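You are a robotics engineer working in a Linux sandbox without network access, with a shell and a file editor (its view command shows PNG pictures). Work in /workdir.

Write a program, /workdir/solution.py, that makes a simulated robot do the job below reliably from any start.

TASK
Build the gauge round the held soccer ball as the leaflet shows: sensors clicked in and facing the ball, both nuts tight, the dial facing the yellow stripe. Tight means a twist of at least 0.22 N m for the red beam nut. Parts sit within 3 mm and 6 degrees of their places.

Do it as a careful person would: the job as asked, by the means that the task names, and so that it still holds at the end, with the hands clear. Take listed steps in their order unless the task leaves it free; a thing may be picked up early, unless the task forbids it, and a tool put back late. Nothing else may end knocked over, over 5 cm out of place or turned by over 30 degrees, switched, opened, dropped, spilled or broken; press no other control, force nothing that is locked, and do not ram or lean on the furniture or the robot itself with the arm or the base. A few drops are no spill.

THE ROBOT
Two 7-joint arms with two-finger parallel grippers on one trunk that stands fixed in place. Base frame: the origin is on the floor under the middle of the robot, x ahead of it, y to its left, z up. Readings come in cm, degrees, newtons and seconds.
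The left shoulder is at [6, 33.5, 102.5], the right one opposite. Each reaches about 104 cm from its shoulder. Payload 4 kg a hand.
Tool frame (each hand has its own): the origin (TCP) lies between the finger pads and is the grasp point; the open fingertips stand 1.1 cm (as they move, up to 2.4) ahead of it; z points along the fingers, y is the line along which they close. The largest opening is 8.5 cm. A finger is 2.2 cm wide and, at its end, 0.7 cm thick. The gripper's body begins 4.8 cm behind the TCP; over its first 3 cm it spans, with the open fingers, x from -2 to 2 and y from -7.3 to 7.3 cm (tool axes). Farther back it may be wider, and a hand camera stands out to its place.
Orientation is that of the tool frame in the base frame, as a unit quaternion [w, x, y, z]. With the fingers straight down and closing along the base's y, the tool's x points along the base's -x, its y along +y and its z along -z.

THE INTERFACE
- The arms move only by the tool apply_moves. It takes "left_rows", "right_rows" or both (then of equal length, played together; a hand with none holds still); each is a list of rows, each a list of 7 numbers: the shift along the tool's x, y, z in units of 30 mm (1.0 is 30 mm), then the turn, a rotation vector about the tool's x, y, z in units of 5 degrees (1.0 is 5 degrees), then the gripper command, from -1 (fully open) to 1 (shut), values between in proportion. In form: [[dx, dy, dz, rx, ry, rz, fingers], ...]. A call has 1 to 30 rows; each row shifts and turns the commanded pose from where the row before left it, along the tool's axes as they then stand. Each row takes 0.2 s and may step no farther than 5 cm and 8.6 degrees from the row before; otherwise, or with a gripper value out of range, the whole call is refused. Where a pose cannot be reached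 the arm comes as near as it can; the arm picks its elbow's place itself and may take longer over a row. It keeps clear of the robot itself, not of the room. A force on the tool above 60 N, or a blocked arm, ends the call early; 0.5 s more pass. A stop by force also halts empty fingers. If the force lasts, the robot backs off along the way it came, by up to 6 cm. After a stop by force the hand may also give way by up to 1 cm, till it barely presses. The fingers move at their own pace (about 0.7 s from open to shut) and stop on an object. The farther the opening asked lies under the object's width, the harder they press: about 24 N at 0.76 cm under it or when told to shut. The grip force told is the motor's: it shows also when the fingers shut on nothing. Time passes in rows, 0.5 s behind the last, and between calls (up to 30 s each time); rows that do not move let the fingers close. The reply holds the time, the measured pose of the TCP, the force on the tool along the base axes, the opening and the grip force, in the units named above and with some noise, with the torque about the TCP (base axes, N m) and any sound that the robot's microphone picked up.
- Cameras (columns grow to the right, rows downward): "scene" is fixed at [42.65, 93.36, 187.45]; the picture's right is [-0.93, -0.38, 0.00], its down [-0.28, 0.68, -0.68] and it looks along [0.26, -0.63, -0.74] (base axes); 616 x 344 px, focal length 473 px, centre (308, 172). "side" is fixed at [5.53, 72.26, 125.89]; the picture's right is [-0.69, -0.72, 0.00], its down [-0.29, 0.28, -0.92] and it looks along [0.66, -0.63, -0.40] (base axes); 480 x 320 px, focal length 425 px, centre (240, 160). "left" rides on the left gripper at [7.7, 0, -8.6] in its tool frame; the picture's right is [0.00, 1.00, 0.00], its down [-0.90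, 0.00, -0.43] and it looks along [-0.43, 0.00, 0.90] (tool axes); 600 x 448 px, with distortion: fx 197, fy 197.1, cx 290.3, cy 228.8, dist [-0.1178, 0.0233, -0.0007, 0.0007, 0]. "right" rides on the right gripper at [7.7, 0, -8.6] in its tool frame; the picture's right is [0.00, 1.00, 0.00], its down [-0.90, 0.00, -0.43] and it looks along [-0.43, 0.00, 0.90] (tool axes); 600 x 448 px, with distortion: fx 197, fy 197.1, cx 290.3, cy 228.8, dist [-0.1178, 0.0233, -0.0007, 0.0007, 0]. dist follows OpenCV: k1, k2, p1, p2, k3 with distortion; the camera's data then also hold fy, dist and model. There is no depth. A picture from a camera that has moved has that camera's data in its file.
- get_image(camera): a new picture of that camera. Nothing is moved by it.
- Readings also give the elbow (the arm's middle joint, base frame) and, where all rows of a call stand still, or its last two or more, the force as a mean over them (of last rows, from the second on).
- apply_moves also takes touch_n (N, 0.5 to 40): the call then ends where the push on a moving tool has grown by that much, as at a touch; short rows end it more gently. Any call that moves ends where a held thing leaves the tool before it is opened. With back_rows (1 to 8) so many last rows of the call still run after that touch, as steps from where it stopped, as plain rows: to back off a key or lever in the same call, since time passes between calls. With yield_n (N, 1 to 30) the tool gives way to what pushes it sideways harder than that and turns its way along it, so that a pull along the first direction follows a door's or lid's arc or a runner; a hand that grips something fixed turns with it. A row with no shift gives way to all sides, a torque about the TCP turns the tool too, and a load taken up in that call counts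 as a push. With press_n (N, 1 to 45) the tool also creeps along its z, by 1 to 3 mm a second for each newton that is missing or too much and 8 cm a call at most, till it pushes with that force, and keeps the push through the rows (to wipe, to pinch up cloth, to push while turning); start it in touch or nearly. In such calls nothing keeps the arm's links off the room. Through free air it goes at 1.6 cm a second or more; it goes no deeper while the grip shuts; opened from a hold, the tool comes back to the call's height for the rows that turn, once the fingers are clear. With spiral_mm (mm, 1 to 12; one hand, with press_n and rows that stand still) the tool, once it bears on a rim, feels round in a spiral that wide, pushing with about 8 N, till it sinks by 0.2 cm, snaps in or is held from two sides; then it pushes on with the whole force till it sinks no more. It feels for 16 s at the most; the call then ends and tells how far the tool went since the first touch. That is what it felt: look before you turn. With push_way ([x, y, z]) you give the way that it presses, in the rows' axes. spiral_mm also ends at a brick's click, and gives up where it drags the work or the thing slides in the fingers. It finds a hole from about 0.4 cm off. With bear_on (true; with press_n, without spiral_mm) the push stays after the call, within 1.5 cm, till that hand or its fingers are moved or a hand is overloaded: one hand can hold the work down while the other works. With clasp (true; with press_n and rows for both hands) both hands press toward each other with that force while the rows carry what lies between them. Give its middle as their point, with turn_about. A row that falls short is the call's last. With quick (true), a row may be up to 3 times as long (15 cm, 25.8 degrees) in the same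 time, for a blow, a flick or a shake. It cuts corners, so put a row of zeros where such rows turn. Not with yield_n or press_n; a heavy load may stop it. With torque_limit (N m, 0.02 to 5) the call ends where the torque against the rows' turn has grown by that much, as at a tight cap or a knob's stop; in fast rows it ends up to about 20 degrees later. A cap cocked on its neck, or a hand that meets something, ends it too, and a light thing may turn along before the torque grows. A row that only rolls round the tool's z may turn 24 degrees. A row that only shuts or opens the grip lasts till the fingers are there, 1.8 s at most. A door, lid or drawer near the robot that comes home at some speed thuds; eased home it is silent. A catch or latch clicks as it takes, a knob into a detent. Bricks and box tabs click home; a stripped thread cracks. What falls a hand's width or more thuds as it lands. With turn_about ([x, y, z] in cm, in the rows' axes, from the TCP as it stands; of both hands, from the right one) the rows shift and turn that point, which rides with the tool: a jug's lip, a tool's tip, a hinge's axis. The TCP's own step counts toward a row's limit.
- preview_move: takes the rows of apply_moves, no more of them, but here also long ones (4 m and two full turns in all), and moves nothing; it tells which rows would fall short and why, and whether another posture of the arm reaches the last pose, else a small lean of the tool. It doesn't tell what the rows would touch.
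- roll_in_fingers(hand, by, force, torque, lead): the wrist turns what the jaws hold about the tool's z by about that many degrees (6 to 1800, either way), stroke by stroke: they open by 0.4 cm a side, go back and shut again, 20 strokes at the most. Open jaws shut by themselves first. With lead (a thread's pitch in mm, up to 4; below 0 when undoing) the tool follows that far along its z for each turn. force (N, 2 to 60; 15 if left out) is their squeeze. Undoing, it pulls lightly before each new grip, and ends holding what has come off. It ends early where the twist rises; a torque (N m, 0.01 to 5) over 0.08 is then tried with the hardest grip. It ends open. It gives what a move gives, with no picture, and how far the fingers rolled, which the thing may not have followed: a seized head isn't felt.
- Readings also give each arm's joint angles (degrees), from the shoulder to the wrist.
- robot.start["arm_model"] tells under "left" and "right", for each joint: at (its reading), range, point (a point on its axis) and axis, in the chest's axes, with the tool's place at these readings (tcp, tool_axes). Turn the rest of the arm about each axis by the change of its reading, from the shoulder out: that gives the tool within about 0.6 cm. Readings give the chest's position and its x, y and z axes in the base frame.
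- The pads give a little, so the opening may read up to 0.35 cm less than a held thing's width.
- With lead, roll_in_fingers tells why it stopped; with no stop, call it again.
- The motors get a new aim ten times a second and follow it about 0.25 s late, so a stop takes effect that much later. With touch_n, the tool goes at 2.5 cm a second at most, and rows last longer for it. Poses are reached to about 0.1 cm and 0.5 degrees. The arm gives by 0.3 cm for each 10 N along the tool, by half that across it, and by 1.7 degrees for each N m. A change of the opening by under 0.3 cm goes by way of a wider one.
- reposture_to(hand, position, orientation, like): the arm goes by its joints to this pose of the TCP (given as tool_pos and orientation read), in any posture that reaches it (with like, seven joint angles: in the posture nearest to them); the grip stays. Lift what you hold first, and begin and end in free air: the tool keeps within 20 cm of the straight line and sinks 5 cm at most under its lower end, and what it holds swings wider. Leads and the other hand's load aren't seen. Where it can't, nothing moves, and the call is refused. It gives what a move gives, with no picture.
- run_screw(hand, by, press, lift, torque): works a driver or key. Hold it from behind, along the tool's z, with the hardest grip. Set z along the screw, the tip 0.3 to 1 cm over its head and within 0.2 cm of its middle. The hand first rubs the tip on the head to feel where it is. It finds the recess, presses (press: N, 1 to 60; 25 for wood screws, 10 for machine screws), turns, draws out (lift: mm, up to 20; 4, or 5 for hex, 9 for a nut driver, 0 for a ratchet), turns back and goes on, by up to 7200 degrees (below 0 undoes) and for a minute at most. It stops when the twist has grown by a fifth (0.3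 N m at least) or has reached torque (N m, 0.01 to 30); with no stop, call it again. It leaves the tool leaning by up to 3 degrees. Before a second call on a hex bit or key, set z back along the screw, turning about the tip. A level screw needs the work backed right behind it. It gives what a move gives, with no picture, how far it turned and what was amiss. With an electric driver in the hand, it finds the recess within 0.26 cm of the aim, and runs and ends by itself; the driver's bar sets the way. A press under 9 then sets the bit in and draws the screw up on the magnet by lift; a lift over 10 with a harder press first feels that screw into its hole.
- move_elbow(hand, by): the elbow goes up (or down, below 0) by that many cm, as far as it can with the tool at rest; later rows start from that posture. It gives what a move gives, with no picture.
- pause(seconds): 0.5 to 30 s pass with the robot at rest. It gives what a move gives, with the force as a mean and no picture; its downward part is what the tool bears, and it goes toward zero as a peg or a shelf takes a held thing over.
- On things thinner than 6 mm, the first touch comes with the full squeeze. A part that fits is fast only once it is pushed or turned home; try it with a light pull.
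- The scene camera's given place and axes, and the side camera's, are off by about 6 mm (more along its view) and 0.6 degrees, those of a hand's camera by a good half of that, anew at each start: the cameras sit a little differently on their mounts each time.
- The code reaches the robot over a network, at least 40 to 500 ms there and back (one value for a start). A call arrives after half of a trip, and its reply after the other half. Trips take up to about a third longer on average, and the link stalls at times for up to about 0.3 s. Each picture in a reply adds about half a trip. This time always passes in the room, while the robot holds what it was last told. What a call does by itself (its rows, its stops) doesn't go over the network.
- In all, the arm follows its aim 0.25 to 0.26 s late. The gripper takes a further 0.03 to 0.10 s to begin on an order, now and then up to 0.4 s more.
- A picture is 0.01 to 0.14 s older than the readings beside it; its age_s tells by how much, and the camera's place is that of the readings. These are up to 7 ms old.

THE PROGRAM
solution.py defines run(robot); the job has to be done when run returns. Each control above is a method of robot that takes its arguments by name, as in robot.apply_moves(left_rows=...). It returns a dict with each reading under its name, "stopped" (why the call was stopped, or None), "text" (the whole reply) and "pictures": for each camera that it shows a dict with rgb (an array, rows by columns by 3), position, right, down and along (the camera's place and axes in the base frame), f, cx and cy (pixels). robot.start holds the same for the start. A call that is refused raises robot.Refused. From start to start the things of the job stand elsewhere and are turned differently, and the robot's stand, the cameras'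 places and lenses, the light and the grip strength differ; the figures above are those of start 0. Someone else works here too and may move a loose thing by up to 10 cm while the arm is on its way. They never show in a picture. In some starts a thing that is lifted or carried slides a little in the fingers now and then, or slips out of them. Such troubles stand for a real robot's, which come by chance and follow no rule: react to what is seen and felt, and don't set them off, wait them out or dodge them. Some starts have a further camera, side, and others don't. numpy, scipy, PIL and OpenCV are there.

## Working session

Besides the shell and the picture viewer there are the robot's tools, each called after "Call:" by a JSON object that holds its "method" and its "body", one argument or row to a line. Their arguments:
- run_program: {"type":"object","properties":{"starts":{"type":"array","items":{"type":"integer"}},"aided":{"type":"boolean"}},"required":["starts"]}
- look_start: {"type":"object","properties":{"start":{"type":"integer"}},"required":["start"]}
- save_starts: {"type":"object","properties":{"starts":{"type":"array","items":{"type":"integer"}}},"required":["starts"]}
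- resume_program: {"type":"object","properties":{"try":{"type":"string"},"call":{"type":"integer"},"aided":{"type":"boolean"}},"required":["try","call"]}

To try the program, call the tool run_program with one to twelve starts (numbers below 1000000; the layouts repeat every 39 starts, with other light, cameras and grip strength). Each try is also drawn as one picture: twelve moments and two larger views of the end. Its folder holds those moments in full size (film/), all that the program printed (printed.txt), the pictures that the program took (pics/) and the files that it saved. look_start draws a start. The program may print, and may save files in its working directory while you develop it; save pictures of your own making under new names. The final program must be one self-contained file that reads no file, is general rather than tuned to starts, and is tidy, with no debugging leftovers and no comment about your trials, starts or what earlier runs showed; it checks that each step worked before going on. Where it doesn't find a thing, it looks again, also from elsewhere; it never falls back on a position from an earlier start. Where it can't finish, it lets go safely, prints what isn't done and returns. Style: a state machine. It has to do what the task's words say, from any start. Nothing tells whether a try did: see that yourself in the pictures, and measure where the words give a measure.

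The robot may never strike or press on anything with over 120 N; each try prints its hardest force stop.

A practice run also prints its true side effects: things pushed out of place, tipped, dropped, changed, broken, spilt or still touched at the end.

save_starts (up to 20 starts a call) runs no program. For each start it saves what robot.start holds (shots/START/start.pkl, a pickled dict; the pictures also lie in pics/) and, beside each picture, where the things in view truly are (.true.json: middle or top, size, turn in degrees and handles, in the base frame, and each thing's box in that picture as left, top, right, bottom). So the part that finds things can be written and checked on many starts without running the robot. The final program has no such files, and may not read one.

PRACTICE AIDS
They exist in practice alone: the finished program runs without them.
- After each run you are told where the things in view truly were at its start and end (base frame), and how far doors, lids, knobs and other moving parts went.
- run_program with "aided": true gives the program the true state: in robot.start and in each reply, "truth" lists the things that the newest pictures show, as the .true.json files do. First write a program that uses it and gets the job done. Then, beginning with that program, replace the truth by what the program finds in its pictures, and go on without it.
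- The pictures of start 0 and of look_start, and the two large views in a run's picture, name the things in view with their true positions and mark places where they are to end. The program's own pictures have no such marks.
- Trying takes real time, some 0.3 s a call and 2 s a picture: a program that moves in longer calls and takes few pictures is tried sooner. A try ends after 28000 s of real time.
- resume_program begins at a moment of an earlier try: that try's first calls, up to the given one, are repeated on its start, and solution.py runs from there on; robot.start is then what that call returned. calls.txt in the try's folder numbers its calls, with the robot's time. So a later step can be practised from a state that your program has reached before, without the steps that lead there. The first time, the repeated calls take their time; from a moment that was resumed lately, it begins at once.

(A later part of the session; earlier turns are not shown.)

```bash
cd /workdir && sed -n 275,290p src/d_motion.py; echo -------; sed -n 1,36p src/e_grips.py; cat src/f_model.py src/g_arm.py
```

```text
def ways(chain, room, balls, start, goal, postures, onward=(), loaded=False):
    """Clear paths that an arm can follow from some of its postures, and then through onward.

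    Gives each path's rows and the strain for each posture. The turn may go either way round.
    """
    for long_turn in (False, True)[:1 + (apart(start, goal)[1] > 70)]:
        way = Way(chain, room, balls, start, goal, loaded, long_turn)
        straight = way.sample(way.ends[None, :1], 3 + int(np.linalg.norm(way.ends[1] - way.ends[0]) / 3))[1]
        if np.isfinite(chain.trace(postures, [*straight, *onward])[1]).any() or not long_turn:
            rows = way.rows()
            if rows is not None:
                yield rows, chain.trace(postures, [*rows, *onward], room)[1]
-------


# --------------------------------------------------------------------------- ways to hold a part

def patch(x0, x1, z0, z1):
    """Sample points on the face that a pad may press on."""
    xs, zs = (np.linspace(a + 0.1, b - 0.1, max(4, round((b - a) / 0.2))) for a, b in ((x0, x1), (z0, z1)))
    return np.array(list(itertools.product(xs, zs)))


def bargains(costs, drawbacks):
    """Those choices that are clearly cheaper than all with a smaller drawback."""
    chosen, least = set(), np.inf
    for i in np.lexsort((costs, np.round(drawbacks / 0.08))):
        if costs[i] < least - 0.07:
            chosen.add(i)
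            least = costs[i]
    return chosen


def grips_across(frame, width, face, step=10):
    """Tool poses that close along the frame's y on a face in its x-z plane, each with a cost.

    A grip is the cheaper the wider its contact and the nearer that lies to the face's middle.
    Dearer ones are kept where they reach less far in or less far down.
    """
    middle, size = face.mean(0), np.ptp(face, axis=0) / 2 + 0.1
    depths, offsets = np.array(list(itertools.product(np.geomspace(0.7, 3.7, 16), np.arange(-1.6, 1.7, 0.2)))).T
    grips = []
    for angle in range(0, 360, step):
        axes = turn(y=angle)
        side, ahead = ((face - middle) @ axes[::2, :3:2][:2]).T
        tips = ahead.min() + depths
        touched = (np.abs(side - offsets[:, None]) < 1.0) & (ahead < tips[:, None] - 0.15)
        share = touched / np.maximum(touched.sum(1, keepdims=True), 1)
        centre = share @ face


# --------------------------------------------------------------------------- what is where

BLOCK_TOP = BENCH_TOP + BLOCK_HEIGHT
SEARCH_ORDER = (BEAM, POST, SPACER, CARRIER, NUT, BUSH, DIAL, SENSOR)      # what is found masks later searches


class Part:
    """One of the gauge's parts; its pose is None while it is held or not known."""

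    def __init__(self, kind):
        self.kind, self.pose, self.last_seen = kind, None, None
        self.level = True       # whether it rests flat on something level
        self.fast = False       # whether it has clicked in or been tightened
        self.built = False
        self.views = []         # those that show it where it now is

    @property
    def middle(self):
        return carry(self.pose, self.kind.middle)

    def freedom(self, pose):
        return lying(self.kind, pose) if self.level else propped(self.kind, pose, 0.5)

    def forget(self, place=None):
        self.last_seen = self.middle if place is None else place
        self.pose, self.views = None, []


class Bench:
    """What is known of the things on the bench."""

    def __init__(self, kinds):
        self.parts = [Part(kind) for kind in sorted(kinds, key=SEARCH_ORDER.index)]
        self.base = self.block = None

    @property
    def ball(self):
        return carry(self.base, BALL_HEIGHT * UP)

    def things(self, without=None):
        """The boxes of all that is known on the bench."""
        boxes = placed(self.base, BASE.boxes) + ([] if self.block is None else placed(self.block, BLOCK.boxes))
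        for part in self.parts:
            if part.pose is not None and part is not without:
                boxes += placed(part.pose, part.kind.shape.boxes)
        return boxes

    def room(self, without=None, balls=()):
        """What there is to keep clear of; the middle of the bench while the ball is not found."""
        if self.base is None:
            return Room(FURNITURE + [box(BENCH_FRONT + 8, BENCH_BACK, -30, 10, BENCH_TOP, BENCH_TOP + 28)], balls)
        return Room(FURNITURE + self.things(without), [[*self.ball, BALL_RADIUS], *balls])

    def search(self, views, part):
        return Search(views, part.kind, self.things(part), self.ball)

    def find(self, part, views):
        """Looks for a part in some views: first as it is delivered, then however it may have come to lie."""
        kind, search = part.kind, self.search(views, part)
        # The block and the plate stay in, since small parts may stand on them.
        search.leave_out([solid for solid in self.things(part) if solid[1].prod() < 50 or solid[2] or kind.long])
        rests = [raised(rest, BENCH_TOP) for rest in kind.rests]
        if kind in (SENSOR, DIAL):
            rests.insert(0, shift(*-kind.middle[:2], BLOCK_TOP))
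        match, part.level = search.anywhere(rests[:1]) if part.last_seen is None else None, True
        if not (match and match.sure):
            match = search.anywhere(rests + [raised(rest, PLATE_THICKNESS) for rest in rests])
            leaning = match and search.near(match.pose, propped(kind, match.pose, 2))
            DEV.found(part, match); DEV.found(part, leaning)  # dev
            if leaning and leaning.merit > match.merit + 0.08:
                match, part.level = leaning, False
        DEV.found(part, match)  # dev
        if match and match.sure:
            part.pose = match.pose
            self.place_block()

    def place_block(self):
        """The block stands under the dial, and runs from there to the sensors."""
        standing = {part.kind: part.pose for part in self.parts
                    if part.pose is not None and lean(part.pose) < 15 and abs(part.pose[2, 3] - BLOCK_TOP) < 1}
        if DIAL in standing:
            end = standing[DIAL] @ turn(z=-90)
            if SENSOR in standing:
                x, y, _ = end[:3, 3] - standing[SENSOR][:3, 3]
                end = moved_to(turn(z=math.degrees(math.atan2(y, x))), end[:3, 3])
            self.block = end @ shift(-DIAL_HOLE)

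    def review(self, view):
        """Forgets the loose parts that a view shows to be gone from their places; tells whether there are any."""
        near = [part for part in self.parts if part.pose is not None and not part.built
                and np.linalg.norm(part.middle - view.camera[:3, 3]) < 35]
        gone = [part for part in near if self.search([view], part).fit(part.pose, part.freedom(part.pose)).refuted]
        DEV.review(self, view, near)  # dev
        for part in gone:
            part.forget()
        return bool(gone)

    def free_places(self, part, rest):
        """Poses of one rest in which a part could be set down."""
        kind = part.kind
        yaws = spins(30)[:max(1, 12 // len(kind.alike)) if rest[2, 2] > 0.99 else 12]
        spots = itertools.product((68, 74) if kind.long else (58, 62, 68), range(-54, 40, 7))
        poses = np.array([shift(x, y, BENCH_TOP) @ yaw @ rest for x, y in spots for yaw in yaws])
        poses = poses[on_bench(carry(poses, kind.balls[:, :3]), 2).all(1)]
        return poses[Room([LEAFLET, *self.things(part)], [*self.ball, BALL_RADIUS]).tool_gaps(poses, kind.balls) > 1.5]


# --------------------------------------------------------------------------- driving an arm

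GATES = {hand: [(40, 32 * sign, 112), (48, 28 * sign, 122), (38, 15 * sign, 118)]     # places in free air
         for hand, sign in (("left", 1), ("right", -1))}


class Setback(Exception):
    """A step did not go as planned; the job takes stock and tries again."""


class NoWay(Setback):
    """An arm finds no clear way to a pose."""


class Arm:
    """One arm with its gripper and camera. aimed is the pose that the arm was last sent to."""

    def __init__(self, robot, hand, readings):
        self.robot, self.hand, self.readings = robot, hand, readings
        self.chain = Chain(robot.start, hand)
        self.lens = Lens(robot.start["pictures"][hand], self.tool)
        self.aimed, self.asked_opening = self.tool, WIDEST
        self.load = self.held = self.width = None   # the Part in the fingers, its pose in tool axes, its width there
        self.heard_snap = False

    def reading(self, name):
        return np.array(self.readings[f"{self.hand}_{name}"], float)

    @property
    def tool(self):
        w, x, y, z = self.reading("orientation")
        pose = shift(*self.reading("tool_pos"))
        pose[:3, :3] = Rotation.from_quat([x, y, z, w]).as_matrix()
        return pose

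    @property
    def posture(self):
        return self.reading("joint angles")

    @property
    def opening(self):
        return min(float(self.reading("gripper_width")), WIDEST)

    def grips(self, width):
        """Whether the fingers stand as far apart as they do on a part of this width."""
        return abs(self.opening - width + 0.1) < 0.35

    def twist(self, axis):
        """The torque on the tool about an upright axis through a point, in N m."""
        lever = (self.tool[:3, 3] - axis) / 100
        return (self.reading("wrist_torque") + np.cross(lever, self.reading("wrist_force")))[2]

    def balls(self):
        """The hand and its load as balls in tool axes."""
        if self.load is None:
            return gripper_balls(round(self.opening, 1))
        return loaded_balls(self.opening, self.load.kind, self.held)

    def bulk(self):
        """The whole arm as a few large balls in the base frame."""
        links = self.chain.links(self.chain.forward(self.posture[None])[1])[0]
        hand = np.array([[0, 0, -2, 8.5], [3, 0, -12, 9.5], [0, 0, -22, 6]])
        return np.r_[np.c_[links, np.full(len(links), LINK_RADIUS)], np.c_[carry(self.tool, hand[:, :3]), hand[:, 3]]]

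    def call(self, control, **arguments):
        """Runs one control; tells why it stopped, or None."""
        reply = getattr(self.robot, control)(**arguments)
        self.readings.update(reply)
        self.heard_snap |= "snap" in reply["text"] or "click" in reply["text"]
        LOG.call(self, control, arguments, reply)  # dev
        return reply["stopped"]

    def look(self):
        reply = self.robot.get_image(camera=self.hand)
        LOG.picture(self, reply["pictures"][self.hand], reply)  # dev
        return View(reply["pictures"][self.hand], self.lens, self.opening)

    def rows_to(self, tools, openings):
        steps = [inverse(a) @ b for a, b in zip([self.aimed, *tools], tools)]
        return {f"{self.hand}_rows": [[*(step[:3, 3] / 3).tolist(), *(rotation_vector(step) / 5).tolist(),
                                       float(np.clip(1 - 2 * opening / WIDEST, -1, 1))]
                                      for step, opening in zip(steps, openings)]}

    def can_follow(self, tools):
        """Asks the robot whether the arm reaches all along a path."""
        corners = [tools[i] for i in sorted(set(np.linspace(0, len(tools) - 1, 30).round().astype(int)))]
        try:
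            reply = self.robot.preview_move(**self.rows_to(corners, [self.asked_opening] * len(corners)))
        except self.robot.Refused:
            return False
        LOG.n += 1; LOG("  preview", reply["text"][:300])  # dev
        return "every row is in reach" in reply["text"]

    def play(self, tools, openings=None, **guards):
        """Sends the tool through poses, one row for each; tells why it stopped, or None."""
        openings = openings or [self.asked_opening] * len(tools)
        for first in range(0, len(tools), 30):
            path, self.asked_opening = tools[first:first + 30], openings[-1]
            stopped = self.call("apply_moves", **self.rows_to(path, openings[first:]), **guards)
            self.aimed = self.tool if stopped or "press_n" in guards else path[-1]
            if stopped:
                return stopped
        return None

    def glide(self, *tools, step=2.0, **guards):
        """Moves the tool in straight lines through poses."""
        return self.play(along([self.aimed, *tools], step)[1:], **guards)

    def fly(self, tools):
        """Plays poses through free air, where nothing should stop the arm."""
        stopped = self.play(tools)
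        if stopped:
            raise Setback(stopped)
        distance, angle = apart(self.aimed, self.tool)
        self.aimed = between(self.aimed, self.tool, 0.3 if distance < 0.3 and angle < 1 else 1)
        if distance > 1.5 or angle > 5:
            raise Setback(f"the {self.hand} arm fell short")

    def glide_freely(self, *tools, step=2.0):
        self.fly(along([self.aimed, *tools], step)[1:])

    def open_to(self, opening):
        return self.play([self.aimed], [opening])

    def pressing(self, force):
        """The arguments for a call that presses straight down."""
        return {"press_n": force, "push_way": (-self.aimed[2, :3]).tolist()}

    def back_out(self, room):
        """Draws the empty hand out of a tight place, straight along the clearest way."""
        self.aimed, balls = self.tool, self.balls()
        if room.tool_gaps(self.aimed[None], balls)[0] < ROOMY:
            back = -self.aimed[:3, 2]
            paths = [np.array([shift(*unit(way) * distance) @ self.aimed for distance in (1, 2.5, 4, 6, STAND_OFF)])
                     for way in (back, back + UP, UP, back - [2, 0, 0])]
            self.glide(max(paths, key=lambda path: np.minimum(room.tool_gaps(path, balls), 0.5).sum())[-1], touch_n=10)

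    def try_way(self, goal, room, onward=(), most_strain=3.0):
        """Goes to a tool pose if the arm can follow a clear way there and then onward."""
        for rows, strains in ways(self.chain, room, self.balls(), self.aimed, goal, self.posture[None], onward,
                                  self.load is not None):
            LOG("  strain", strains[0], most_strain)  # dev
            if strains[0] <= most_strain and self.can_follow([*rows, *onward]):
                DEV.predict(self, rows)  # dev
                self.fly(rows)
                DEV.compare(self)  # dev
                return True
        return False

    def swing(self, posture, cuts=3):
        """Goes straight in the joints to a posture, in shorter pieces if need be; tells whether it got there."""
        tool = self.chain.forward(posture[None])[0][0]
        x, y, z, w = Rotation.from_matrix(tool[:3, :3]).as_quat().tolist()
        try:
            stopped = self.call("reposture_to", hand=self.hand, position=tool[:3, 3].tolist(),
                                orientation=[w, x, y, z], like=posture.tolist())
        except self.robot.Refused:
            LOG("  refused", posture)  # dev
            return cuts > 0 and self.swing((self.posture + posture) / 2, cuts - 1) and self.swing(posture, cuts - 1)
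        self.aimed = self.tool
        if stopped:
            raise Setback(stopped)
        return True

    def try_swing(self, postures, room):
        """Changes to the first of some postures to which the way is clear."""
        for posture in postures:
            tools, points, _ = self.chain.forward(np.linspace(self.posture, posture, 40))
            gaps = np.minimum(room.tool_gaps(tools, self.balls()), room.gaps(self.chain.links(points), LINK_RADIUS))
            if (gaps > np.minimum(gaps[0] - 0.1 + 0.3 * np.arange(40), 2)).all():
                return self.swing(posture)
        return False

    def go_round(self, goal, postures, room):
        """Draws back into free air, changes posture there and comes to the goal in one of the postures."""
        for gate in GATES[self.hand]:
            after = moved_to(goal, gate)
            rows = Way(self.chain, room, self.balls(), after, goal).rows()
            if rows is None:
                continue
            trail, strains = self.chain.trace(postures, [*rows[::-1], after], room)
            costs = strains + 0.05 * np.arange(len(strains)) + np.abs(trail[-1] - self.posture).max(1) / 300
            choices = trail[-1, np.argsort(costs)[:(costs < costs.min() + 1).sum()]]
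            retreats = (moved_to(self.aimed, gate), raised(self.aimed, 8), raised(self.aimed, 18), shift(*gate) @ aim(0, 20))
            if len(choices) and (self.aimed[0, 3] < BENCH_FRONT and self.try_swing(choices, room) or
                                 any(self.try_way(pose, room) and self.try_swing(choices, room) for pose in retreats)):
                DEV.predict(self, rows)  # dev
                self.fly([after, *rows])
                DEV.compare(self)  # dev
                return
        raise NoWay(f"the {self.hand} arm finds no way to its next place")

    def go(self, goal, room, onward=(), postures=None, strain=0.7):
        """Goes to a tool pose, in a posture in which it can go onward, as those given can."""
        distance, angle = apart(self.aimed, goal)
        if distance < 0.3 and angle < 1 and not len(onward):
            return
        if self.try_way(goal, room, onward, strain + 0.6):
            return
        if postures is None:
            postures, strains = (value[0] for value in self.chain.rough_postures(goal[None]))
            postures = self.chain.follow(postures[np.argsort(strains)[:8]], goal, 5)[0]
        self.go_round(goal, postures, room)
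```

```bash
cd /workdir && sed -n 1,300p src/h_job.py
```

```text
# --------------------------------------------------------------------------- the job

SIDES = {"right": -1, "left": 1}
OVERVIEWS = {"right": [shift(55, -45, 105) @ aim(0, 20), shift(50, -14, 100) @ aim(5, 22)],
             "left": [shift(55, 25, 105) @ aim(0, 20)]}
PARKING = {"right": shift(42, -42, 108) @ aim(0, 25), "left": shift(42, 38, 108) @ aim(0, 25)}
# Where a hand looks from: its place from the base's middle, its yaw and its pitch, for the left side.
CLOSE_LOOKS = [(-16, 17, 14, -10, 22), (-5, 28, 16, -55, 20), (7, 35, 19, 0, 20), (-16, 36, 19, 0, 15)]
FURTHER_LOOKS = [(-22, 0, 17, 0, 25), (10, 30, 20, -35, 40), (-8, 47, 22, -15, 25), (-18, 22, 30, 0, 20)]
LIFT = straight_up(5.0)     # how a part is taken off the bench
PECKS = [(0, 0), (-1, 0), (1, 0), (0, -1), (0, 1), (-1, -1), (1, 1), (-1, 1), (1, -1)]
STROKE = 105                # how far a nut is turned with one grip
NUT_TORQUE = 0.35           # N m
MOST_SETBACKS = 8           # in one step


class Step:
    """One part to be built in; seat is its place in the base's axes."""

    def __init__(self, name, kind, seat):
        self.name, self.kind, self.seat = name, kind, seat
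        self.done, self.detours = False, 0


def leaflet():
    """The steps in the leaflet's order."""
    def pair(kind, height, reach=POST_REACH):
        return [Step(f"{side} {kind.name}", kind, shift(0, sign * reach, height) @ turn(z=-90 * sign))
                for side, sign in SIDES.items()]

    carriers, beam_top = SOCKET_HEIGHT + SPACER_HEIGHT, POST_LENGTH + BEAM_THICKNESS
    return [*pair(POST, 0), *pair(SPACER, SOCKET_HEIGHT), *pair(CARRIER, carriers),
            *pair(SENSOR, carriers + CARRIER_HEIGHT, POST_REACH - SENSOR_REACH),
            Step("beam", BEAM, shift(z=POST_LENGTH) @ turn(z=90)), *pair(NUT, beam_top),
            Step("bush", BUSH, shift(z=beam_top)), Step("dial", DIAL, shift(z=beam_top + FLANGE_HEIGHT))]


class Job:
    """A state machine: each state is a method that returns the next state, or None at the end.

    survey -> next_step -> plan -> approach -> pick -> bring -> put [-> screw] -> release [-> snap]
    -> inspect -> next_step ... -> finish. A Setback leads to recover, and from there to look_round,
    carry_on or next_step; too many of them lead to give_up.
    """

    def __init__(self, robot):
        self.robot, readings = robot, dict(robot.start)
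        self.arms = {hand: Arm(robot, hand, readings) for hand in SIDES}
        self.steps = leaflet()
        self.bench = Bench([step.kind for step in self.steps])
        self.step = self.part = self.arm = self.move = None
        self.final = False      # whether the move under way ends in the part's seat
        self.setbacks = 0

    def run(self):
        state = self.survey
        state = DEV.begin(self, state)  # dev
        while state:
            try:
                DEV.enter(self, state)  # dev
                state = state()
            except (Setback, self.robot.Refused) as trouble:
                print(f"{self.step.name if self.step else 'survey'}: {trouble}")
                LOG("SETBACK", trouble)  # dev
                self.setbacks += 1
                state = self.recover if self.setbacks <= MOST_SETBACKS else self.give_up

    # ----------------------------------------------------------------------- getting about

    def room(self, arm):
        """What one arm has to keep clear of, the other arm included."""
        return self.bench.room(balls=[ball for other in self.arms.values() if other is not arm for ball in other.bulk()])

    def park(self, arm):
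        if apart(arm.aimed, PARKING[arm.hand])[0] > 1:
            arm.go(PARKING[arm.hand], self.room(arm))

    def make_room_for(self, arm):
        for other in self.arms.values():
            if other is not arm:
                self.park(other)

    def look_from(self, arm, tool):
        arm.go(tool, self.room(arm))
        return arm.look()

    def lookouts(self, arm, looks):
        sign, middle = SIDES[arm.hand], shift(*self.bench.base[:3, 3])
        return [middle @ shift(x, sign * y, z) @ aim(sign * yaw, pitch) for x, y, z, yaw, pitch in looks]

    # ----------------------------------------------------------------------- seats

    @property
    def seat(self):
        return self.bench.base @ self.step.seat

    def loose_parts(self):
        """The parts that could serve for this step; one that is already on the seat is the only one."""
        loose = [part for part in self.bench.parts if part.kind is self.step.kind and not part.built and part.pose is not None]
        return [part for part in loose if self.on_seat(part)] or loose

    def on_seat(self, part):
        """Whether a part is in its seat or on the way into it."""
        x, y, z = part.middle - carry(self.seat, part.kind.middle)
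        return math.hypot(x, y) < 1.2 and -1 < z < part.kind.hover and lean(part.pose) < 20

    def is_home(self, part):
        if part.kind in (SENSOR, NUT):
            return part.fast and self.on_seat(part)
        x, y, z = part.middle - carry(self.seat, part.kind.middle)
        angle = lean(part.pose) if part.kind is BUSH else min(apart(part.pose @ like, self.seat)[1] for like in part.kind.alike)
        return math.hypot(x, y) < 0.6 and abs(z) < 0.4 and angle < 4.5

    def target(self, part):
        """The part's seat. The fingers hold a sensor and the bush too low to take them all the way home."""
        kind, room = part.kind, self.bench.room(part)
        if kind is SENSOR:
            side = np.sign(self.step.seat[1, 3])
            pose = self.seat @ shift(z=0.55) @ turn(y=-2) @ turn(z=-2 * side)      # leaning away from the ball
            lead = np.array([[0, 0, kind.hover - 0.55], [-2.5, -0.3 * side, 3.5]]) @ self.bench.base[:3, :3].T
            return Site(pose, lead, room, cramped=True)
        short = 0.5 if kind is BUSH else 0
        return Site(raised(self.seat, short), straight_up(kind.hover - short), room, STROKE if kind is NUT else 0)

    def source(self, part, target):
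        """Where a part is taken from. One that sits badly in its seat is drawn out the way it went in."""
        if not self.on_seat(part):
            return Site(part.pose, LIFT, target.room)
        out = max((part.pose - target.poses[0])[2, 3], 0)
        return Site(part.pose, target.lead - out * UP, target.room, target.stroke, target.cramped)

    # ----------------------------------------------------------------------- states: finding things

    def survey(self):
        """Finds the base, with it how the two hand cameras really sit, and then the parts."""
        self.bench.base, views = None, []
        for hand, arm in self.arms.items():
            aside = shift(*DICE.normal(0, min(self.setbacks, 2), 3))
            own = [self.look_from(arm, aside @ tool) for tool in OVERVIEWS[hand]]
            arm.lens.wood = wood_tint(own)
            views += own
        self.bench.base = find_stripe(views)
        if self.bench.base is None:
            raise Setback("the yellow stripe is not to be seen")
        for arm in self.arms.values():
            views += [self.look_from(arm, aside @ tool) for tool in self.lookouts(arm, CLOSE_LOOKS)]
            if arm.hand == "right":
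                self.park(arm)
        base = calibrate(views, self.bench.base)
        if base is None:
            raise Setback("the base does not fit its pictures")
        self.bench.base, self.setbacks = base, 0
        for part in self.bench.parts:
            self.bench.find(part, views)
        return self.look_round

    def look_round(self):
        """Looks for the parts that are not known, from one place after another, the likeliest first."""
        bench = self.bench
        lost = [part for part in bench.parts if part.pose is None]
        if not lost:
            return self.next_step
        place = next((part.last_seen for part in lost if part.last_seen is not None), bench.ball)
        lookouts = [(arm, tool) for arm in self.arms.values() for tool in self.lookouts(arm, CLOSE_LOOKS + FURTHER_LOOKS)]
        lookouts.sort(key=lambda lookout: np.linalg.norm((carry(lookout[1], np.array([5, 0, 5])) - place)[:2]))
        lookouts.sort(key=lambda lookout, first=lookouts[0][0]: lookout[0] is not first)
        views = []
        for arm, tool in lookouts:
            if bench.room().tool_gaps(tool[None], gripper_balls(WIDEST))[0] < 2:
                continue
            self.make_room_for(arm)
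            if arm.asked_opening < WIDEST:
                arm.open_to(WIDEST)
            try:
                views.append(self.look_from(arm, tool))
            except NoWay:
                continue
            if len(views) > 1:
                self.seek(lost, views[-4:])
            if all(part.pose is not None for part in lost):
                break
        return self.next_step

    def seek(self, parts, views):
        for part in parts:
            if part.pose is None and part is self.part and self.final and not self.step.done:
                match = self.bench.search(views, part).near(self.seat, propped(part.kind, self.seat))
                DEV.found(part, match)  # dev
                if match.sure:
                    part.pose, part.level = match.pose, False
            if part.pose is None:
                self.bench.find(part, views)

    def next_step(self):
        self.step = next((step for step in self.steps if not step.done), None)
        if self.step is None:
            return self.finish
        parts = self.loose_parts()
        if not parts:
            self.setbacks += 2
            raise Setback("the part is not to be seen")
        if self.is_home(parts[0]):
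            parts[0].built = self.step.done = True
            parts[0].pose, self.setbacks = self.seat, 0
            return self.next_step
        if parts[0] is self.part and self.part.kind is SENSOR and self.on_seat(self.part) and self.setbacks < 2:
            return self.snap
        return self.plan

    # ----------------------------------------------------------------------- states: planning

    def plan(self):
        """Chooses the part, the arm and the grip; a part is set down between where none will do."""
        for self.final, moves in self.choices():
            moves.sort(key=lambda move: move.cost + 0.5 * self.setbacks * DICE.random())
            self.move = next((move for move in moves[:10] if move.route()), None)
            if self.move:
                self.part, self.arm = self.move.part, self.move.arm
                self.step.detours += not self.final
                LOG("plan", self.final, moves.index(self.move), self.arm.hand, self.move.cost, self.move.strain, desc(self.move.take.tool), self.move.take.opening, "->", desc(self.move.leave.tool), self.move.leave.opening)  # dev
                return self.approach
        raise Setback("there is no way to take it to its place")

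    def choices(self):
        """Lists of moves, from the plainest on, and whether they end in the seat."""
        parts = self.loose_parts()
        yield True, [move for part in parts for move in self.direct_moves(part)]
        for rest in self.step.kind.rests if self.step.detours < 6 else ():
            yield False, [move for part in parts for move in self.detours(part, rest)]

    def direct_moves(self, part):
        moves, site = [], self.target(part)
        for arm in self.arms.values():
            target = Options(part.kind, site, arm.chain)
            source = Options(part.kind, self.source(part, site), arm.chain, np.isfinite(target.least))
            moves += moves_between(arm, part, source, target)
        for move in moves:
            move.cost += apart(part.pose, self.seat)[0] / 25
        return moves

    def detours(self, part, rest):
        """Moves to a place from which another grip or the other arm can take the part to its seat."""
        kind, target = part.kind, self.target(part)
        source, stop = self.source(part, target), Site(self.bench.free_places(part, rest), LIFT, target.room)
        if not len(stop.poses):
            return []
        legs = {}
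        for arm, site in itertools.product(self.arms.values(), (source, target)):
            there = Options(kind, site, arm.chain)
            here = Options(kind, stop, arm.chain, there.cheapest_grips(14))
            legs[arm, site] = there, (here.by_pose() + there.least + kind.grips[2]).min(1)
        places = stop.poses[:, :3, 3]
        way = np.linalg.norm(places - part.pose[:3, 3], axis=1) + np.linalg.norm(places - self.seat[:3, 3], axis=1)
        totals = [(legs[first, source][1][i] + legs[second, target][1][i] + way[i] / 40, first, second, i)
                  for first, second in itertools.product(self.arms.values(), repeat=2) for i in range(len(places))]
        for _, first, second, i in sorted((total for total in totals if total[0] < np.inf), key=lambda total: total[0])[:8]:
            both = []
            for arm, site in ((first, source), (second, target)):
                there = legs[arm, site][0]
                here = Options(kind, Site(stop.poses[i], LIFT, stop.room), arm.chain, there.cheapest_grips(14))
                both.append(moves_between(arm, part, *((there, here) if site is source else (here, there))))
            if both[0] and any(move.route() for move in sorted(both[1], key=lambda move: move.cost)[:3]):
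                for move in both[0]:
                    move.cost += min(onward.cost for onward in both[1]) + way[i] / 40
                return both[0]
        return []

    # ----------------------------------------------------------------------- states: moving a part

    def approach(self):
        """Brings the open hand before the part and looks whether all is still as planned."""
        arm, part, take = self.arm, self.part, self.move.take
        self.make_room_for(arm)
        arm.open_to(take.opening)
        arm.go(take.back, self.room(arm), self.move.path, self.move.postures, self.move.strain)
        view = arm.look()
        search = self.bench.search([view], part)
        match = search.near(take.part, part.freedom(take.part))
        DEV.match("approach", match, take.part, part.kind)  # dev
        if not match.sure:
            part.forget()
        elif part.kind is DIAL and search.face_shows(match.pose) < -1:
            part.pose = match.pose @ turn(z=180)
            raise Setback("it faces the other way")
        else:
            part.pose = match.pose
            part.views.append(view)
        if self.bench.review(view) or part.pose is None:
            raise Setback("something has been moved")
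        distance, angle = apart(part.pose @ take.grip, take.tool)
        if distance > 0.8 or angle > 6:
            raise Setback("it lies otherwise than planned for")
        return self.pick

    def pick(self):
        """Puts the fingers round the part, looks once more, and grips."""
        arm, part, take = self.arm, self.part, self.move.take
        tool = part.pose @ take.grip
```

```bash
cd /workdir && sed -n 300,570p src/h_job.py
```

```text
        tool = part.pose @ take.grip
        if arm.glide(tool @ inverse(take.tool) @ take.back, tool, touch_n=6):
            part.forget()
            raise Setback("the fingers met something on their way to it")
        view, freedom = arm.look(), part.freedom(part.pose)
        DEV.match("alone", self.bench.search([view], part).fit(part.pose, freedom), part.pose, part.kind)  # dev
        if self.bench.search([view], part).fit(part.pose, freedom).refuted:
            part.forget()
            raise Setback("it is not between the fingers")
        DEV.match("between", self.bench.search([*part.views[-2:], view], part).fit(part.pose, freedom), part.pose, part.kind)  # dev
        part.pose = self.bench.search([*part.views[-2:], view], part).fit(part.pose, freedom).pose
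        tool = part.pose @ take.grip
        if apart(arm.tool, tool)[0] > 0.15:
            arm.aimed = arm.tool
            arm.glide(tool, step=0.3, touch_n=6)
        arm.open_to(0)
        if not arm.grips(self.move.width):
            arm.open_to(take.opening)
            part.forget()
            raise Setback("the fingers did not close on it")
        if part.kind is NUT and self.on_seat(part):
            self.move.leave = take
        # The pads centre the part and square it up; what is left is a shift and a turn between them.
        miss = inverse(arm.tool) @ tool
        arm.held = shift(miss[0, 3], 0, miss[2, 3]) @ turn(y=rotation_vector(miss)[1]) @ inverse(take.grip)
        arm.load, arm.width, arm.heard_snap, part.pose, part.views = part, self.move.width, False, None, []
        return self.screw if self.move.leave is take else self.bring

    def bring(self):
        arm, take = self.arm, self.move.take
        lead = [shift(*offset) @ arm.aimed for offset in take.site.lead]
        lead[-1] = between(lead[-2] if len(lead) > 1 else arm.aimed, lead[-1], 0.85)
        arm.fly([*along([arm.aimed, *lead, take.top], 1.3)[1:], *self.move.rows])
        return self.put

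    def check_hold(self):
        """Looks how the part sits in the fingers, and takes note if it has slid."""
        arm, kind = self.arm, self.part.kind
        if not arm.grips(arm.width):
            raise Setback("it has left the fingers")
        view = arm.look()
        search, pose = self.bench.search([view], self.part), view.tool @ arm.held
        for scale in (1, 3):
            match = search.near(pose, Freedom([0.3 * scale, 0.03, 0.3 * scale, 0.3, 4 * scale, 0.3],
                                              inverse(arm.held)[:3, 3], view.tool))
            DEV.match("hold", match, pose, kind, view.tool)  # dev
            if match.sure:
                distance, angle = apart(view.tool, match.pose @ inverse(arm.held))
                if distance > 0.2 or angle > 1.5:
                    arm.held = inverse(view.tool) @ match.pose
                return

    def holding_at(self, offset):
        """The tool's pose that holds the part at a shift from where it is to be left."""
        return shift(*offset) @ self.move.leave.part @ inverse(self.arm.held)

    def height(self):
        """How far the held part is over its seat, or over the place where it is to be set down."""
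        middle, goal = self.part.kind.middle, self.seat if self.final else self.move.leave.part
        return (carry(self.arm.tool @ self.arm.held, middle) - carry(goal, middle))[2]

    def lower(self, rim):
        """Lowers the part straight down till it bears, slowly near the rim and near the end."""
        arm, site = self.arm, self.move.leave.site
        start = self.height()
        heights, end = [start], (site.poses[0] - self.seat)[2, 3] if site.cramped else -1.2
        while heights[-1] > end:
            slow = abs(heights[-1] - rim) < 1.2 or heights[-1] < 1.2
            heights.append(max(heights[-1] - (0.2 if slow else 0.5), end))
        arm.play([raised(arm.aimed, height - start) for height in heights[1:]], touch_n=5)
        LOG("height", self.height())  # dev
        if not arm.grips(arm.width):
            raise Setback("it has left the fingers")

    def put(self):
        """Lowers the part into its place by touch; where it bears on the rim, tries a little to each side."""
        arm, kind, leave = self.arm, self.part.kind, self.move.leave
        self.check_hold()
        lead = leave.site.lead
        distance, angle = apart(self.holding_at(lead[-1]), leave.top)
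        if distance > 0.8 or angle > 5:
            return self.carry_on
        if arm.glide(*map(self.holding_at, lead[::-1]), step=1.0, **({"touch_n": 5} if leave.site.cramped else {})):
            raise Setback("the hand met something over the place")
        arm.aimed = arm.tool
        if not self.final:
            self.lower(0)
            return self.release
        inside, above = max(0.7 * kind.rim, kind.rim - 1.5, kind.home), self.holding_at(lead[0])
        for x, y in np.array(PECKS) * (0.2 if leave.site.cramped else 0.3):
            arm.glide_freely(raised(arm.aimed, min(0.8, (above - arm.aimed)[2, 3])), step=0.5)
            arm.glide_freely(moved_to(above, np.r_[above[:2, 3] + [x, y], arm.aimed[2, 3]]), step=0.5)
            self.lower(kind.rim)
            if self.height() < inside:
                return self.sink
        arm.glide_freely(raised(arm.aimed, 0.8), moved_to(above, np.r_[above[:2, 3], arm.aimed[2, 3] + 0.8]), step=0.5)
        self.lower(kind.rim)
        return self.sink

    def sink(self):
        """Takes the part the rest of the way home; where it sticks, feels round for the way on."""
        arm, kind, spirals = self.arm, self.part.kind, 0
        while self.height() > kind.home:
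            before = self.height()
            self.lower(kind.rim)
            if self.height() > before - 0.15:
                if spirals == 2:
                    raise Setback("it does not go into its place")
                spirals += 1
                arm.play([arm.aimed] * 3, spiral_mm=5, **arm.pressing(6 if kind is SENSOR else 12))
                LOG("height", self.height())  # dev
        return self.screw if kind is NUT else self.release

    def screw(self):
        """Runs a nut down its stud, stroke by stroke, and tightens it."""
        arm, part, opening = self.arm, self.part, self.move.leave.opening
        axis, start = carry(arm.tool @ arm.held, part.kind.middle), raised(arm.tool, min(0.3 - self.height(), 0))
        part.pose, part.level, arm.load = self.seat, False, None      # the stud keeps it from here on

        def turned(tool, angles):
            return [shift(*axis) @ turn(z=-angle) @ shift(*-axis) @ tool for angle in angles]

        def swing_back():
            angle = apart(start, arm.aimed)[1]
            rows = [arm.aimed, *turned(start, np.linspace(angle, 0, 2 + int(angle / 8))[1:])]
            arm.play(rows, [opening] * len(rows))
            arm.aimed = arm.tool

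        def tighten():
            swing_back()
            arm.play([start, start], [opening, 0])
            for angle in range(3, STROKE, 3):
                arm.play(turned(start, [angle] * 3))
                LOG("tighten", angle, "twist", arm.twist(axis))  # dev
                if arm.twist(axis) > NUT_TORQUE:
                    return True
                if angle > 12 and arm.twist(axis) < 0.06:
                    return False
            return False

        arm.play(turned(arm.aimed, np.linspace(5, STROKE, 21)), torque_limit=0.25, **arm.pressing(5))
        for _ in range(40):
            swing_back()
            rows = [start, start, *turned(start, np.linspace(7.5, STROKE, 14))]
            stopped = arm.play(rows, [opening] + [arm.width - 0.45] * (len(rows) - 1), torque_limit=0.15)
            _ % 4 == 0 and DEV.nut(self)  # dev
            if not arm.grips(arm.width):
                part.forget()
                raise Setback("it has left its stud")
            if stopped and tighten():
                part.fast = True
                swing_back()
                return self.release
        arm.open_to(opening)
        raise Setback("it does not get tight")

    def release(self):
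        arm, part, leave = self.arm, self.part, self.move.leave
        tool = arm.tool
        arm.open_to(leave.opening)
        part.pose, part.level, arm.load = self.seat if self.final else leave.part, not self.final, None
        arm.glide_freely(shift(*(leave.back - leave.tool)[:3, 3]) @ tool, step=1.0 if leave.site.cramped else 2.0)
        return self.snap if leave.site.cramped else self.inspect

    def snap(self):
        """Presses a sensor home with the edge of the shut fingertips, till it clicks."""
        arm, side = self.arm, np.sign(self.step.seat[1, 3])
        camera_up = self.move.leave.tool[2, 0] > 0
        top = moved_to(self.bench.base, carry(self.seat, np.array([0.1, 0, SENSOR_HEIGHT])))
        tool = top @ aim(6 * side, 45, camera_up) @ shift(1.1 if camera_up else -1.1, 0, -fingertip(0))
        self.make_room_for(arm)
        arm.open_to(0)
        arm.go(raised(tool, 2), self.room(arm))
        for force in (6, 12, 18):
            touched = arm.glide(raised(tool, -0.8), step=0.25, touch_n=force)
            height = (arm.tool - tool)[2, 3]
            LOG("snap", arm.heard_snap, height)  # dev
            arm.glide_freely(raised(tool, 2))
            self.part.fast = arm.heard_snap or bool(touched and force > 15 and abs(height) < 0.15)
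            if self.part.fast:
                break
        arm.glide_freely(arm.aimed @ shift(z=-4))
        if not self.part.fast:
            self.part.forget()
            raise Setback("it does not click")
        return self.inspect

    def inspect(self):
        """Looks whether the part is where it was left."""
        part, view = self.part, self.arm.look()
        match = self.bench.search([view], part).near(part.pose, part.freedom(part.pose))
        DEV.match("inspect", match, part.pose, part.kind)  # dev
        if not match.sure:
            part.forget()
            raise Setback("it is not to be seen where it was left")
        part.pose, part.views = match.pose, [view]
        if self.final and not self.is_home(part):
            raise Setback("it does not sit as it should")
        return self.next_step

    # ----------------------------------------------------------------------- states: mishaps and the end

    def free_hands(self):
        """Takes note of a lost load, and draws the empty hands out of tight places."""
        for arm in self.arms.values():
            if arm.load and not arm.grips(arm.width):
                arm.load.forget(arm.tool[:3, 3])
                arm.load = None
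                if arm.opening > 0.3:
                    arm.open_to(arm.opening + 1)
            if not arm.load:
                arm.back_out(self.bench.room())

    def recover(self):
        self.free_hands()
        if self.step is None and not any(part.pose is not None for part in self.bench.parts):
            return self.survey
        return self.carry_on if self.arm and self.arm.load else self.look_round

    def carry_on(self):
        """With the part still in the fingers, finds a new way to its seat, or else to a free place."""
        arm, part, leave = self.arm, self.part, self.move.leave
        arm.aimed = arm.tool
        x, y, z = (arm.tool - self.holding_at(leave.site.lead[0]))[:3, 3]
        if math.hypot(x, y) < 1.5 and z < 0:
            arm.glide_freely(raised(arm.aimed, -z), step=1.0)
        self.check_hold()
        room = self.bench.room(part)
        sites = [(True, self.target(part))] if self.final and self.setbacks < 3 else []
        sites += [(False, Site(self.bench.free_places(part, rest), LIFT, room)) for rest in part.kind.rests]
        for final, site in sites:
            options = Options(part.kind, site, arm.chain, grips=(inverse(arm.held)[None], np.array([arm.width]), np.zeros(1)))
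            options.costs += np.linalg.norm(options.parts[:, :3, 3] - arm.tool[:3, 3], axis=1) / 40
            for stance in options.stances(0, 6):
                if stance.settle(arm.chain, True):
                    arm.go(stance.top, self.room(arm), stance.path(True), stance.postures, stance.strain)
                    self.final, self.move.leave = final, stance
                    return self.put
        raise Setback("there is no place to put it")

    def give_up(self):
        """Sets down what is held, and ends."""
        try:
            self.free_hands()
            if self.arm and self.arm.load:
                self.carry_on()
                self.lower(0)
                self.release()
        except (Setback, self.robot.Refused) as trouble:
            print(f"letting go: {trouble}")
        return self.finish

    def finish(self):
        """Takes the hands away and tells what is left undone."""
        for arm in self.arms.values():
            try:
                self.park(arm)
            except (Setback, self.robot.Refused) as trouble:
                print(f"parking: {trouble}")
        undone = [step.name for step in self.steps if not step.done]
        print("Not done: " + ", ".join(undone) if undone else "The gauge is built.")


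def run(robot):
    Job(robot).run()
```

```bash
cd /workdir && cat fake.py devhead.py devlog.py dbg.py build.py ed.py lg.py
```

```text
"""kinematic stand-in to catch crashes offline"""
import sys,pickle,os,time,numpy as np
os.makedirs('/tmp/f_start%s'%sys.argv[1],exist_ok=True); os.chdir('/tmp/f_start%s'%sys.argv[1])
sys.path.insert(0,'/workdir')
import solution as S
class Robot:
    class Refused(Exception): pass
    def __init__(s,n):
        s.start=pickle.load(open(f'/workdir/shots/{n}/start.pkl','rb')); s.r=dict(s.start); s.t=0
        s.C={h:S.Chain(s.start,h) for h in S.SIDES}; s.q={h:np.array(s.start[h+'_joint angles']) for h in S.SIDES}; s.w={h:8.54 for h in S.SIDES}
    def reply(s):
        o={'stopped':None,'text':'snap','time':round(s.t,1)}
        for h in S.SIDES:
            T=s.C[h].forward(s.q[h][None])[0][0]; x,y,z,w=S.Rotation.from_matrix(T[:3,:3]).as_quat()
            o.update({h+'_tool_pos':T[:3,3],h+'_orientation':[w,x,y,z],h+'_joint angles':s.q[h],h+'_gripper_width':s.w[h],h+'_wrist_force':[0,0,0],h+'_mean force':[0,0,0],h+'_wrist_torque':[0,0,.5],h+'_grasp_force':0})
        return o
    def reposture_to(s,hand,position,orientation,like):
        s.t+=1+np.abs(s.q[hand]-like).max()/20; s.q[hand]=np.array(like); return s.reply()
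    def apply_moves(s,**k):
        if k.get('torque_limit')==.15:
            s.k=getattr(s,'k',0)+1
            if s.k%2==0: s.w[job.arm.hand]=3.3; return dict(s.reply(),stopped='torque')
        for h in S.SIDES:
            T=s.C[h].forward(s.q[h][None])[0][0]
            for r in k.get(h+'_rows',[]):
                assert np.linalg.norm(r[:3])*3<5 and np.linalg.norm(r[3:6])*5<8.6,r
                T=T@S.nudge(np.r_[np.array(r[:3])*3,np.array(r[3:6])*5]); q,ok=s.C[h].follow(s.q[h][None],T); s.q[h]=q[0]; s.t+=.2
                if not ok[0] or not np.isfinite(s.C[h].strain(q)[0]): print('SHORT',q)
                s.w[h]=8.54*(1-r[6])/2 if r[6]<1 else job.move.width*(S.LOG.tag[-4:]!='snap')
                if S.LOG.tag[-5:]=='screw': s.w[h]=max(s.w[h],3.3)
                if 'touch_n' in k and S.LOG.tag[-3:] in ('put','ink') and (T@job.arm.held-job.move.leave.part)[2,3]<0.05+.7*(job.part.kind is S.NUT and job.final): return dict(s.reply(),stopped='touch')
        s.t+=.9; return s.reply()
    def preview_move(s,**k):
        for h in S.SIDES:
            T=s.C[h].forward(s.q[h][None])[0][0]; P=[T]
            for r in k.get(h+'_rows',[]): P.append(P[-1]@S.nudge(np.r_[np.array(r[:3])*3,np.array(r[3:6])*5]))
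            if len(P)>1: return {'text':'every row is in reach' if np.isfinite(s.C[h].trace(s.q[h][None],S.along(P))[1][0]) else 'no'}
    def get_image(s,camera):
        p=dict(s.start['pictures'][camera]); T=s.C[camera].forward(s.q[camera][None])[0][0]@job.arms[camera].lens.given
        p.update(position=T[:3,3],right=T[:3,0],down=T[:3,1],along=T[:3,2]); return {'pictures':{camera:p}}
class M:
    def __init__(s,p): s.pose=p; s.sure=True; s.refuted=False; s.support=s.score=s.merit=1; s.count=s.samples=99
S.Search.__init__=lambda *a,**k:None; S.Search.near=S.Search.fit=lambda s,p,f:M(p); S.Search.face_shows=lambda *a:1
S.find_stripe=lambda v:S.shift(71.83,-9.81,75.2); S.calibrate=lambda v,b:b; S.wood_tint=lambda v:np.zeros(3)
def find(s,part,views):
    if part is s.parts[0]: S.DEV.fill(job)
S.Bench.find=find
S.LOG.picture=lambda *a:None; S.DEV.match=lambda *a:None
if len(sys.argv)>2: exec(sys.argv[2])
r=Robot(int(sys.argv[1])); job=S.DEV.make(r)
try: job.run()
except S.Done: pass
print('robot time',r.t,'cpu',time.process_time())
import sys,os,glob,json,pickle,re,resource
sys.path.insert(0,'/workdir')
from devlog import *
def true_parts(things):
    out=[]
    for t in things:
        c=t['centre']; n=t['name']; y=t['yaw']; z0,z1=t['foot_top_z']; T=shift(c[0],c[1],z0)@turn(z=y)
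        if n=='profile post': out.append((POST,shift(*c)@turn(z=y)@turn(x=-t['tilt'])@shift(z=-15.3)))
        if n=='square spacer': out.append((SPACER,T))
        if n=='sensor carrier': out.append((CARRIER,T@shift(-1.8)))
        if n=='gauge beam': out.append((BEAM,T))
        if n=='gauge bush': out.append((BUSH,T@shift(z=1.4)))
        if n=='red beam nut': out.append((NUT,T))
        if n=='distance sensor': out.append((SENSOR,T@shift(z=1.0)))
        if n=='dial gauge': out.append((DIAL,T@turn(z=90)@shift(z=3.6)))
    return out


class Pk(pickle.Pickler):
    def persistent_id(s,o):
        if o is DEV.robot: return 'robot'
        if isinstance(o,View):
            if not hasattr(o,'file'):
                DEV.k+=1; o.file=os.path.abspath('view%d.pkl'%DEV.k)
                pickle.dump((o.smooth.astype(np.float16),o.tool,o.opening),open(o.file,'wb'))
            return (o.file,o.lens)
        if isinstance(o,Kind): return 'g:'+o.name.upper()
        if isinstance(o,type) and globals().get(o.__name__) is o and o.__module__==Job.__module__: return 'g:'+o.__name__
class Upk(pickle.Unpickler):
    seen={}
    def persistent_load(s,i):
        if isinstance(i,tuple):
            if (id(s),i[0]) not in s.seen:
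                v=View.__new__(View); sm,v.tool,v.opening=pickle.load(open(i[0],'rb')); v.smooth=sm.astype(np.float32)
                v.file,v.lens=i; v.maps={}; v.gripper=Solids(gripper_boxes(v.opening)); s.__dict__.setdefault('mine',{})
                return s.mine.setdefault(i[0],v)
        return DEV.robot if i=='robot' else globals()[i[2:]]
class Dev:
    stop_after=None; script=None; at=None; then=None; robot=None; resumed=None
    def begin(s,job,state):
        job.steps=[t for t in job.steps if t.kind not in s.skip]
        if s.resumed: state=getattr(job,s.then or s.resumed)
        if s.script: s.script(job); s.enter(job,job.finish); return getattr(job,s.then) if s.then else None
        return state
    def make(s,robot):
        st=robot.start; s.robot=robot
        s.start=int(re.findall(r'start(\d+)',os.getcwd())[-1])
        if st['time']==0: return Job(robot)
        fs=sorted(glob.glob('/workdir/runs/%s/st_%d-*%s.pkl'%(*s.load,s.at or '')),key=lambda f:int(f.split('-')[-2])); f=fs[0]
        job=Upk(open(f,'rb')).load(); s.resumed=f.split('-')[-1][:-4]; LOG.n=s.load[1]; LOG.t=st['time']
        job.arms['left'].readings.update(st); LOG('RESUMED',f,st['time'])
        for a in job.arms.values():
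            if apart(a.aimed,a.tool)[0]>.4: a.aimed=a.tool
        return job
    k=0
    def enter(s,job,state):
        LOG.tag='%s/%s'%(job.step.name if job.step else '',state.__name__); LOG('==',LOG.tag,'n',LOG.n,'cpu %.0f'%time.process_time(),'mem',resource.getrusage(0).ru_maxrss//1000)
        s.k+=1
        if True:
            r=job.arms['left'].readings; r.pop('pictures',None)
            Pk(open('st_%d-%.1f-%d-%s.pkl'%(LOG.n,LOG.t,s.k,state.__name__),'wb')).dump(job)
        if state.__name__=='next_step':
            if s.stop_after is not None and sum(t.done for t in job.steps)>=s.stop_after: raise Done()
    def fill(s,job):
        import tools
        T=true_parts(tools.truth(s.start%39))
        for K,p in T:
            next(q for q in job.bench.parts if q.kind is K and q.pose is None).pose=p
        job.bench.place_block()
    def found(s,part,m):
        if m is None: return LOG('  found',part.kind.name,None)
        c=carry(m.pose,CENTRE[part.kind.name]); tr=''
        T=[t for t in s.truth or [] if t['name']==NAMES[part.kind.name]]
        if T: t=min(T,key=lambda t:np.linalg.norm(t['centre']-c)); tr='true %s tilt %s'%(t['centre'],t.get('tilt'))
        LOG('  found',part.kind.name,c.round(1),'lean %.0f yaw %.0f sup %.2f n %d sc %.2f'%(lean(m.pose),np.degrees(np.arctan2(m.pose[1,0],m.pose[0,0])),m.support,m.count,m.score),tr)
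    def review(s,bench,view,near):
        o=[]
        for p in near:
            m=bench.search([view],p).fit(p.pose,p.freedom(p.pose))
            if m.samples>=40 and m.merit<.45: o.append('%s %d %.2f %.2f'%(p.kind.name,m.samples,m.support,m.score))
        if o: LOG('  review',' | '.join(o))
    def match(s,name,m,pose,kind,frame=None):
        F=np.eye(4) if frame is None else frame.copy()
        if frame is None: F[:3,3]=carry(pose,kind.middle)
        tr=''
        if s.truth:
            c=carry(m.pose,CENTRE[kind.name]); T=[t for t in s.truth if t['name']==NAMES[kind.name]]
            if T:
                t=min(T,key=lambda t:np.linalg.norm(t['centre']-c)); tr='ERR %s tilt %s/%.0f'%((c-t['centre']).round(2),t.get('tilt'),lean(m.pose))
                if frame is not None: tr+=' prior %s'%(carry(pose,CENTRE[kind.name])-t['centre']).round(2)
        LOG('  match',name,six(inverse(F)@m.pose@inverse(pose)@F),'sup %.2f n %d sc %.2f'%(m.support,m.count,m.score),tr)
        pickle.dump(dict(pose=m.pose,prior=pose),open('m%04d.pkl'%LOG.n,'wb'))
    def nut(s,job):
        job.arm.look()
        if s.truth: LOG('  nuts',[(t['centre'],t['yaw'],t['tilt']) for t in s.truth if 'nut' in t['name'] and t['centre'][2]>90])
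    skip=()
    def predict(s,arm,rows): s.q=arm.chain.trace(arm.posture[None],rows)[0][-1,0]
    def compare(s,arm):
        if np.abs(s.q-arm.posture).max()>6: LOG('  posture off',s.q.round(),arm.posture.round())
    @property
    def truth(s):
        t=LOG.truth
        return t['things'] if isinstance(t,dict) and 'things' in t else t
NAMES=dict(post='profile post',spacer='square spacer',carrier='sensor carrier',beam='gauge beam',bush='gauge bush',nut='red beam nut',sensor='distance sensor',dial='dial gauge')
CENTRE={k:np.array(v,float) for k,v in dict(post=(0,0,15.3),spacer=(0,0,3),carrier=(1.8,0,1.3),beam=(0,0,.8),bush=(0,0,-.2),nut=(0,0,.9),sensor=(0,0,1.1),dial=(0,0,2.3)).items()}
class Done(Exception): pass
DEV=Dev()
import pickle,time,os,re
import numpy as np
from scipy.spatial.transform import Rotation
np.set_printoptions(precision=2,suppress=True,linewidth=250)
class Log:
    def __init__(s): s.f=None; s.n=0; s.pics=0; s.t=0; s.tag=''; s.truth=None
    def __call__(s,*a):
        if s.f is None: s.f=open('log.txt' if '/runs/' in os.getcwd() else '/dev/stdout','a')
        print(*[('%.2f'%x if isinstance(x,float) else x) for x in a],file=s.f,flush=True)
    def call(s,arm,control,k,o):
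        s.n+=1; h=arm.hand; s.t=o['time']
        g={a:(np.round(b,2).tolist()) for a,b in k.items() if not a.endswith('rows') and a not in('hand','position','orientation','like','push_way','turn_about')}
        n=len(k.get(h+'_rows',[])); extra=[l for l in o['text'].split('\n') if not re.match(r'(time|left|right|chest|stopped|truth)',l)]
        s(f"  #{s.n} t{o['time']} {h[0]} {control[:5]}{n or ''} {g or ''} p{np.array(o[h+'_tool_pos'])} F{o.get(h+'_mean force',o[h+'_wrist_force'])} T{o[h+'_wrist_torque']} w{o[h+'_gripper_width']}/{o[h+'_grasp_force']} J{np.round(o[h+'_joint angles']).astype(int).tolist()}",(o['stopped'] or '').replace('the commanded pose','cp')[:170],'|'.join(extra)[:300])
    def picture(s,arm,p,o={}):
        s.truth=o.get('truth')
        s.n+=1; s.pics+=1
        q={k:v for k,v in p.items() if k!='rgb'}
        import cv2
        cv2.imwrite(f'p{s.n:04d}.png',np.asarray(p['rgb'])[...,::-1])
        pickle.dump(dict(pic=q,hand=arm.hand,opening=arm.opening,given=arm.lens.given,mount=arm.lens.mount,wood=arm.lens.wood,held=arm.held,tag=s.tag,truth=s.truth),open(f'p{s.n:04d}.pkl','wb'))
        s(f"  #{s.n} picture {arm.hand}")
LOG=Log()
def desc(T):
    z=T[:3,2]; return 'p%s yaw%.0f pitch%.0f %s'%(T[:3,3].round(1),np.degrees(np.arctan2(z[1],z[0])),np.degrees(np.arccos(np.clip(-z[2],-1,1))),'camup' if T[2,0]>0 else 'camdown')
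def six(T): return '%s%s'%(T[:3,3].round(2),np.degrees(Rotation.from_matrix(T[:3,:3]).as_rotvec()).round(1))
import sys,glob; sys.path.insert(0,'/workdir')
import solution as S
from solution import *
class R:
    class Refused(Exception): pass
DEV.robot=R()
def load(pat,i=-1):
    fs=sorted(glob.glob(pat),key=lambda f:int(f.split('-')[-2])); return Upk(open(fs[i],'rb')).load()
import sys,glob,re,os
src=''.join(open(f).read() for f in sorted(glob.glob('/workdir/src/[a-y]_*.py')))
if sys.argv[1]=='final':
    src=''.join(l for l in src.splitlines(True) if not l.rstrip().endswith('# dev'))
else:
    extra=[open(a).read() if a.endswith('.py') else a for a in sys.argv[2:]]
    src=src+open('/workdir/devhead.py').read()+'\n'+'\n'.join(extra)+'''
def run(robot):
    job=DEV.make(robot)
    try: job.run()
    except Done: pass
    except Exception:
        import traceback; LOG(traceback.format_exc()); raise
'''
open('/workdir/solution.py','w').write(src)
def sub(f,old,new,count=1):
    f='/workdir/'+f; s=open(f).read(); assert old in s,(f,old); open(f,'w').write(s.replace(old,new,count))
def cut(f,a,b,new):
    f='/workdir/'+f; s=open(f).read(); i=s.index(a); j=len(s) if b is None else s.index(b,i); open(f,'w').write(s[:i]+new+s[j:])
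import sys,re
# lg.py run [from call] [to call] [all]
f=sys.argv[1]; a=int(sys.argv[2]) if len(sys.argv)>2 else 0; b=int(sys.argv[3]) if len(sys.argv)>3 else 1e9; n=0
for l in open(f'/workdir/runs/{f}/log.txt'):
    m=re.match(r'\s+#(\d+)',l)
    if m: n=int(m[1])
    if n<a or n>b: continue
    if len(sys.argv)<5 and ((' repos ' in l and 'stopped' not in l) or ' picture ' in l or 'preview' in l or 'strain' in l or l.startswith('==')): continue
    l=l.rstrip().replace("the force on the tool changed by as much as was asked; cp now lies on the row's line, as far along as the tool got",'TOUCH').replace('stopped in ','').replace(' (left hand)','').replace(' (right hand)','').replace('; cp is now the measured one','').replace("'",'').replace(', ',' ')
    if 'J' not in sys.argv: l=re.sub(r' J\[.*?\]','',l)
    print(re.sub(r' +',' ',l)[:230])
```

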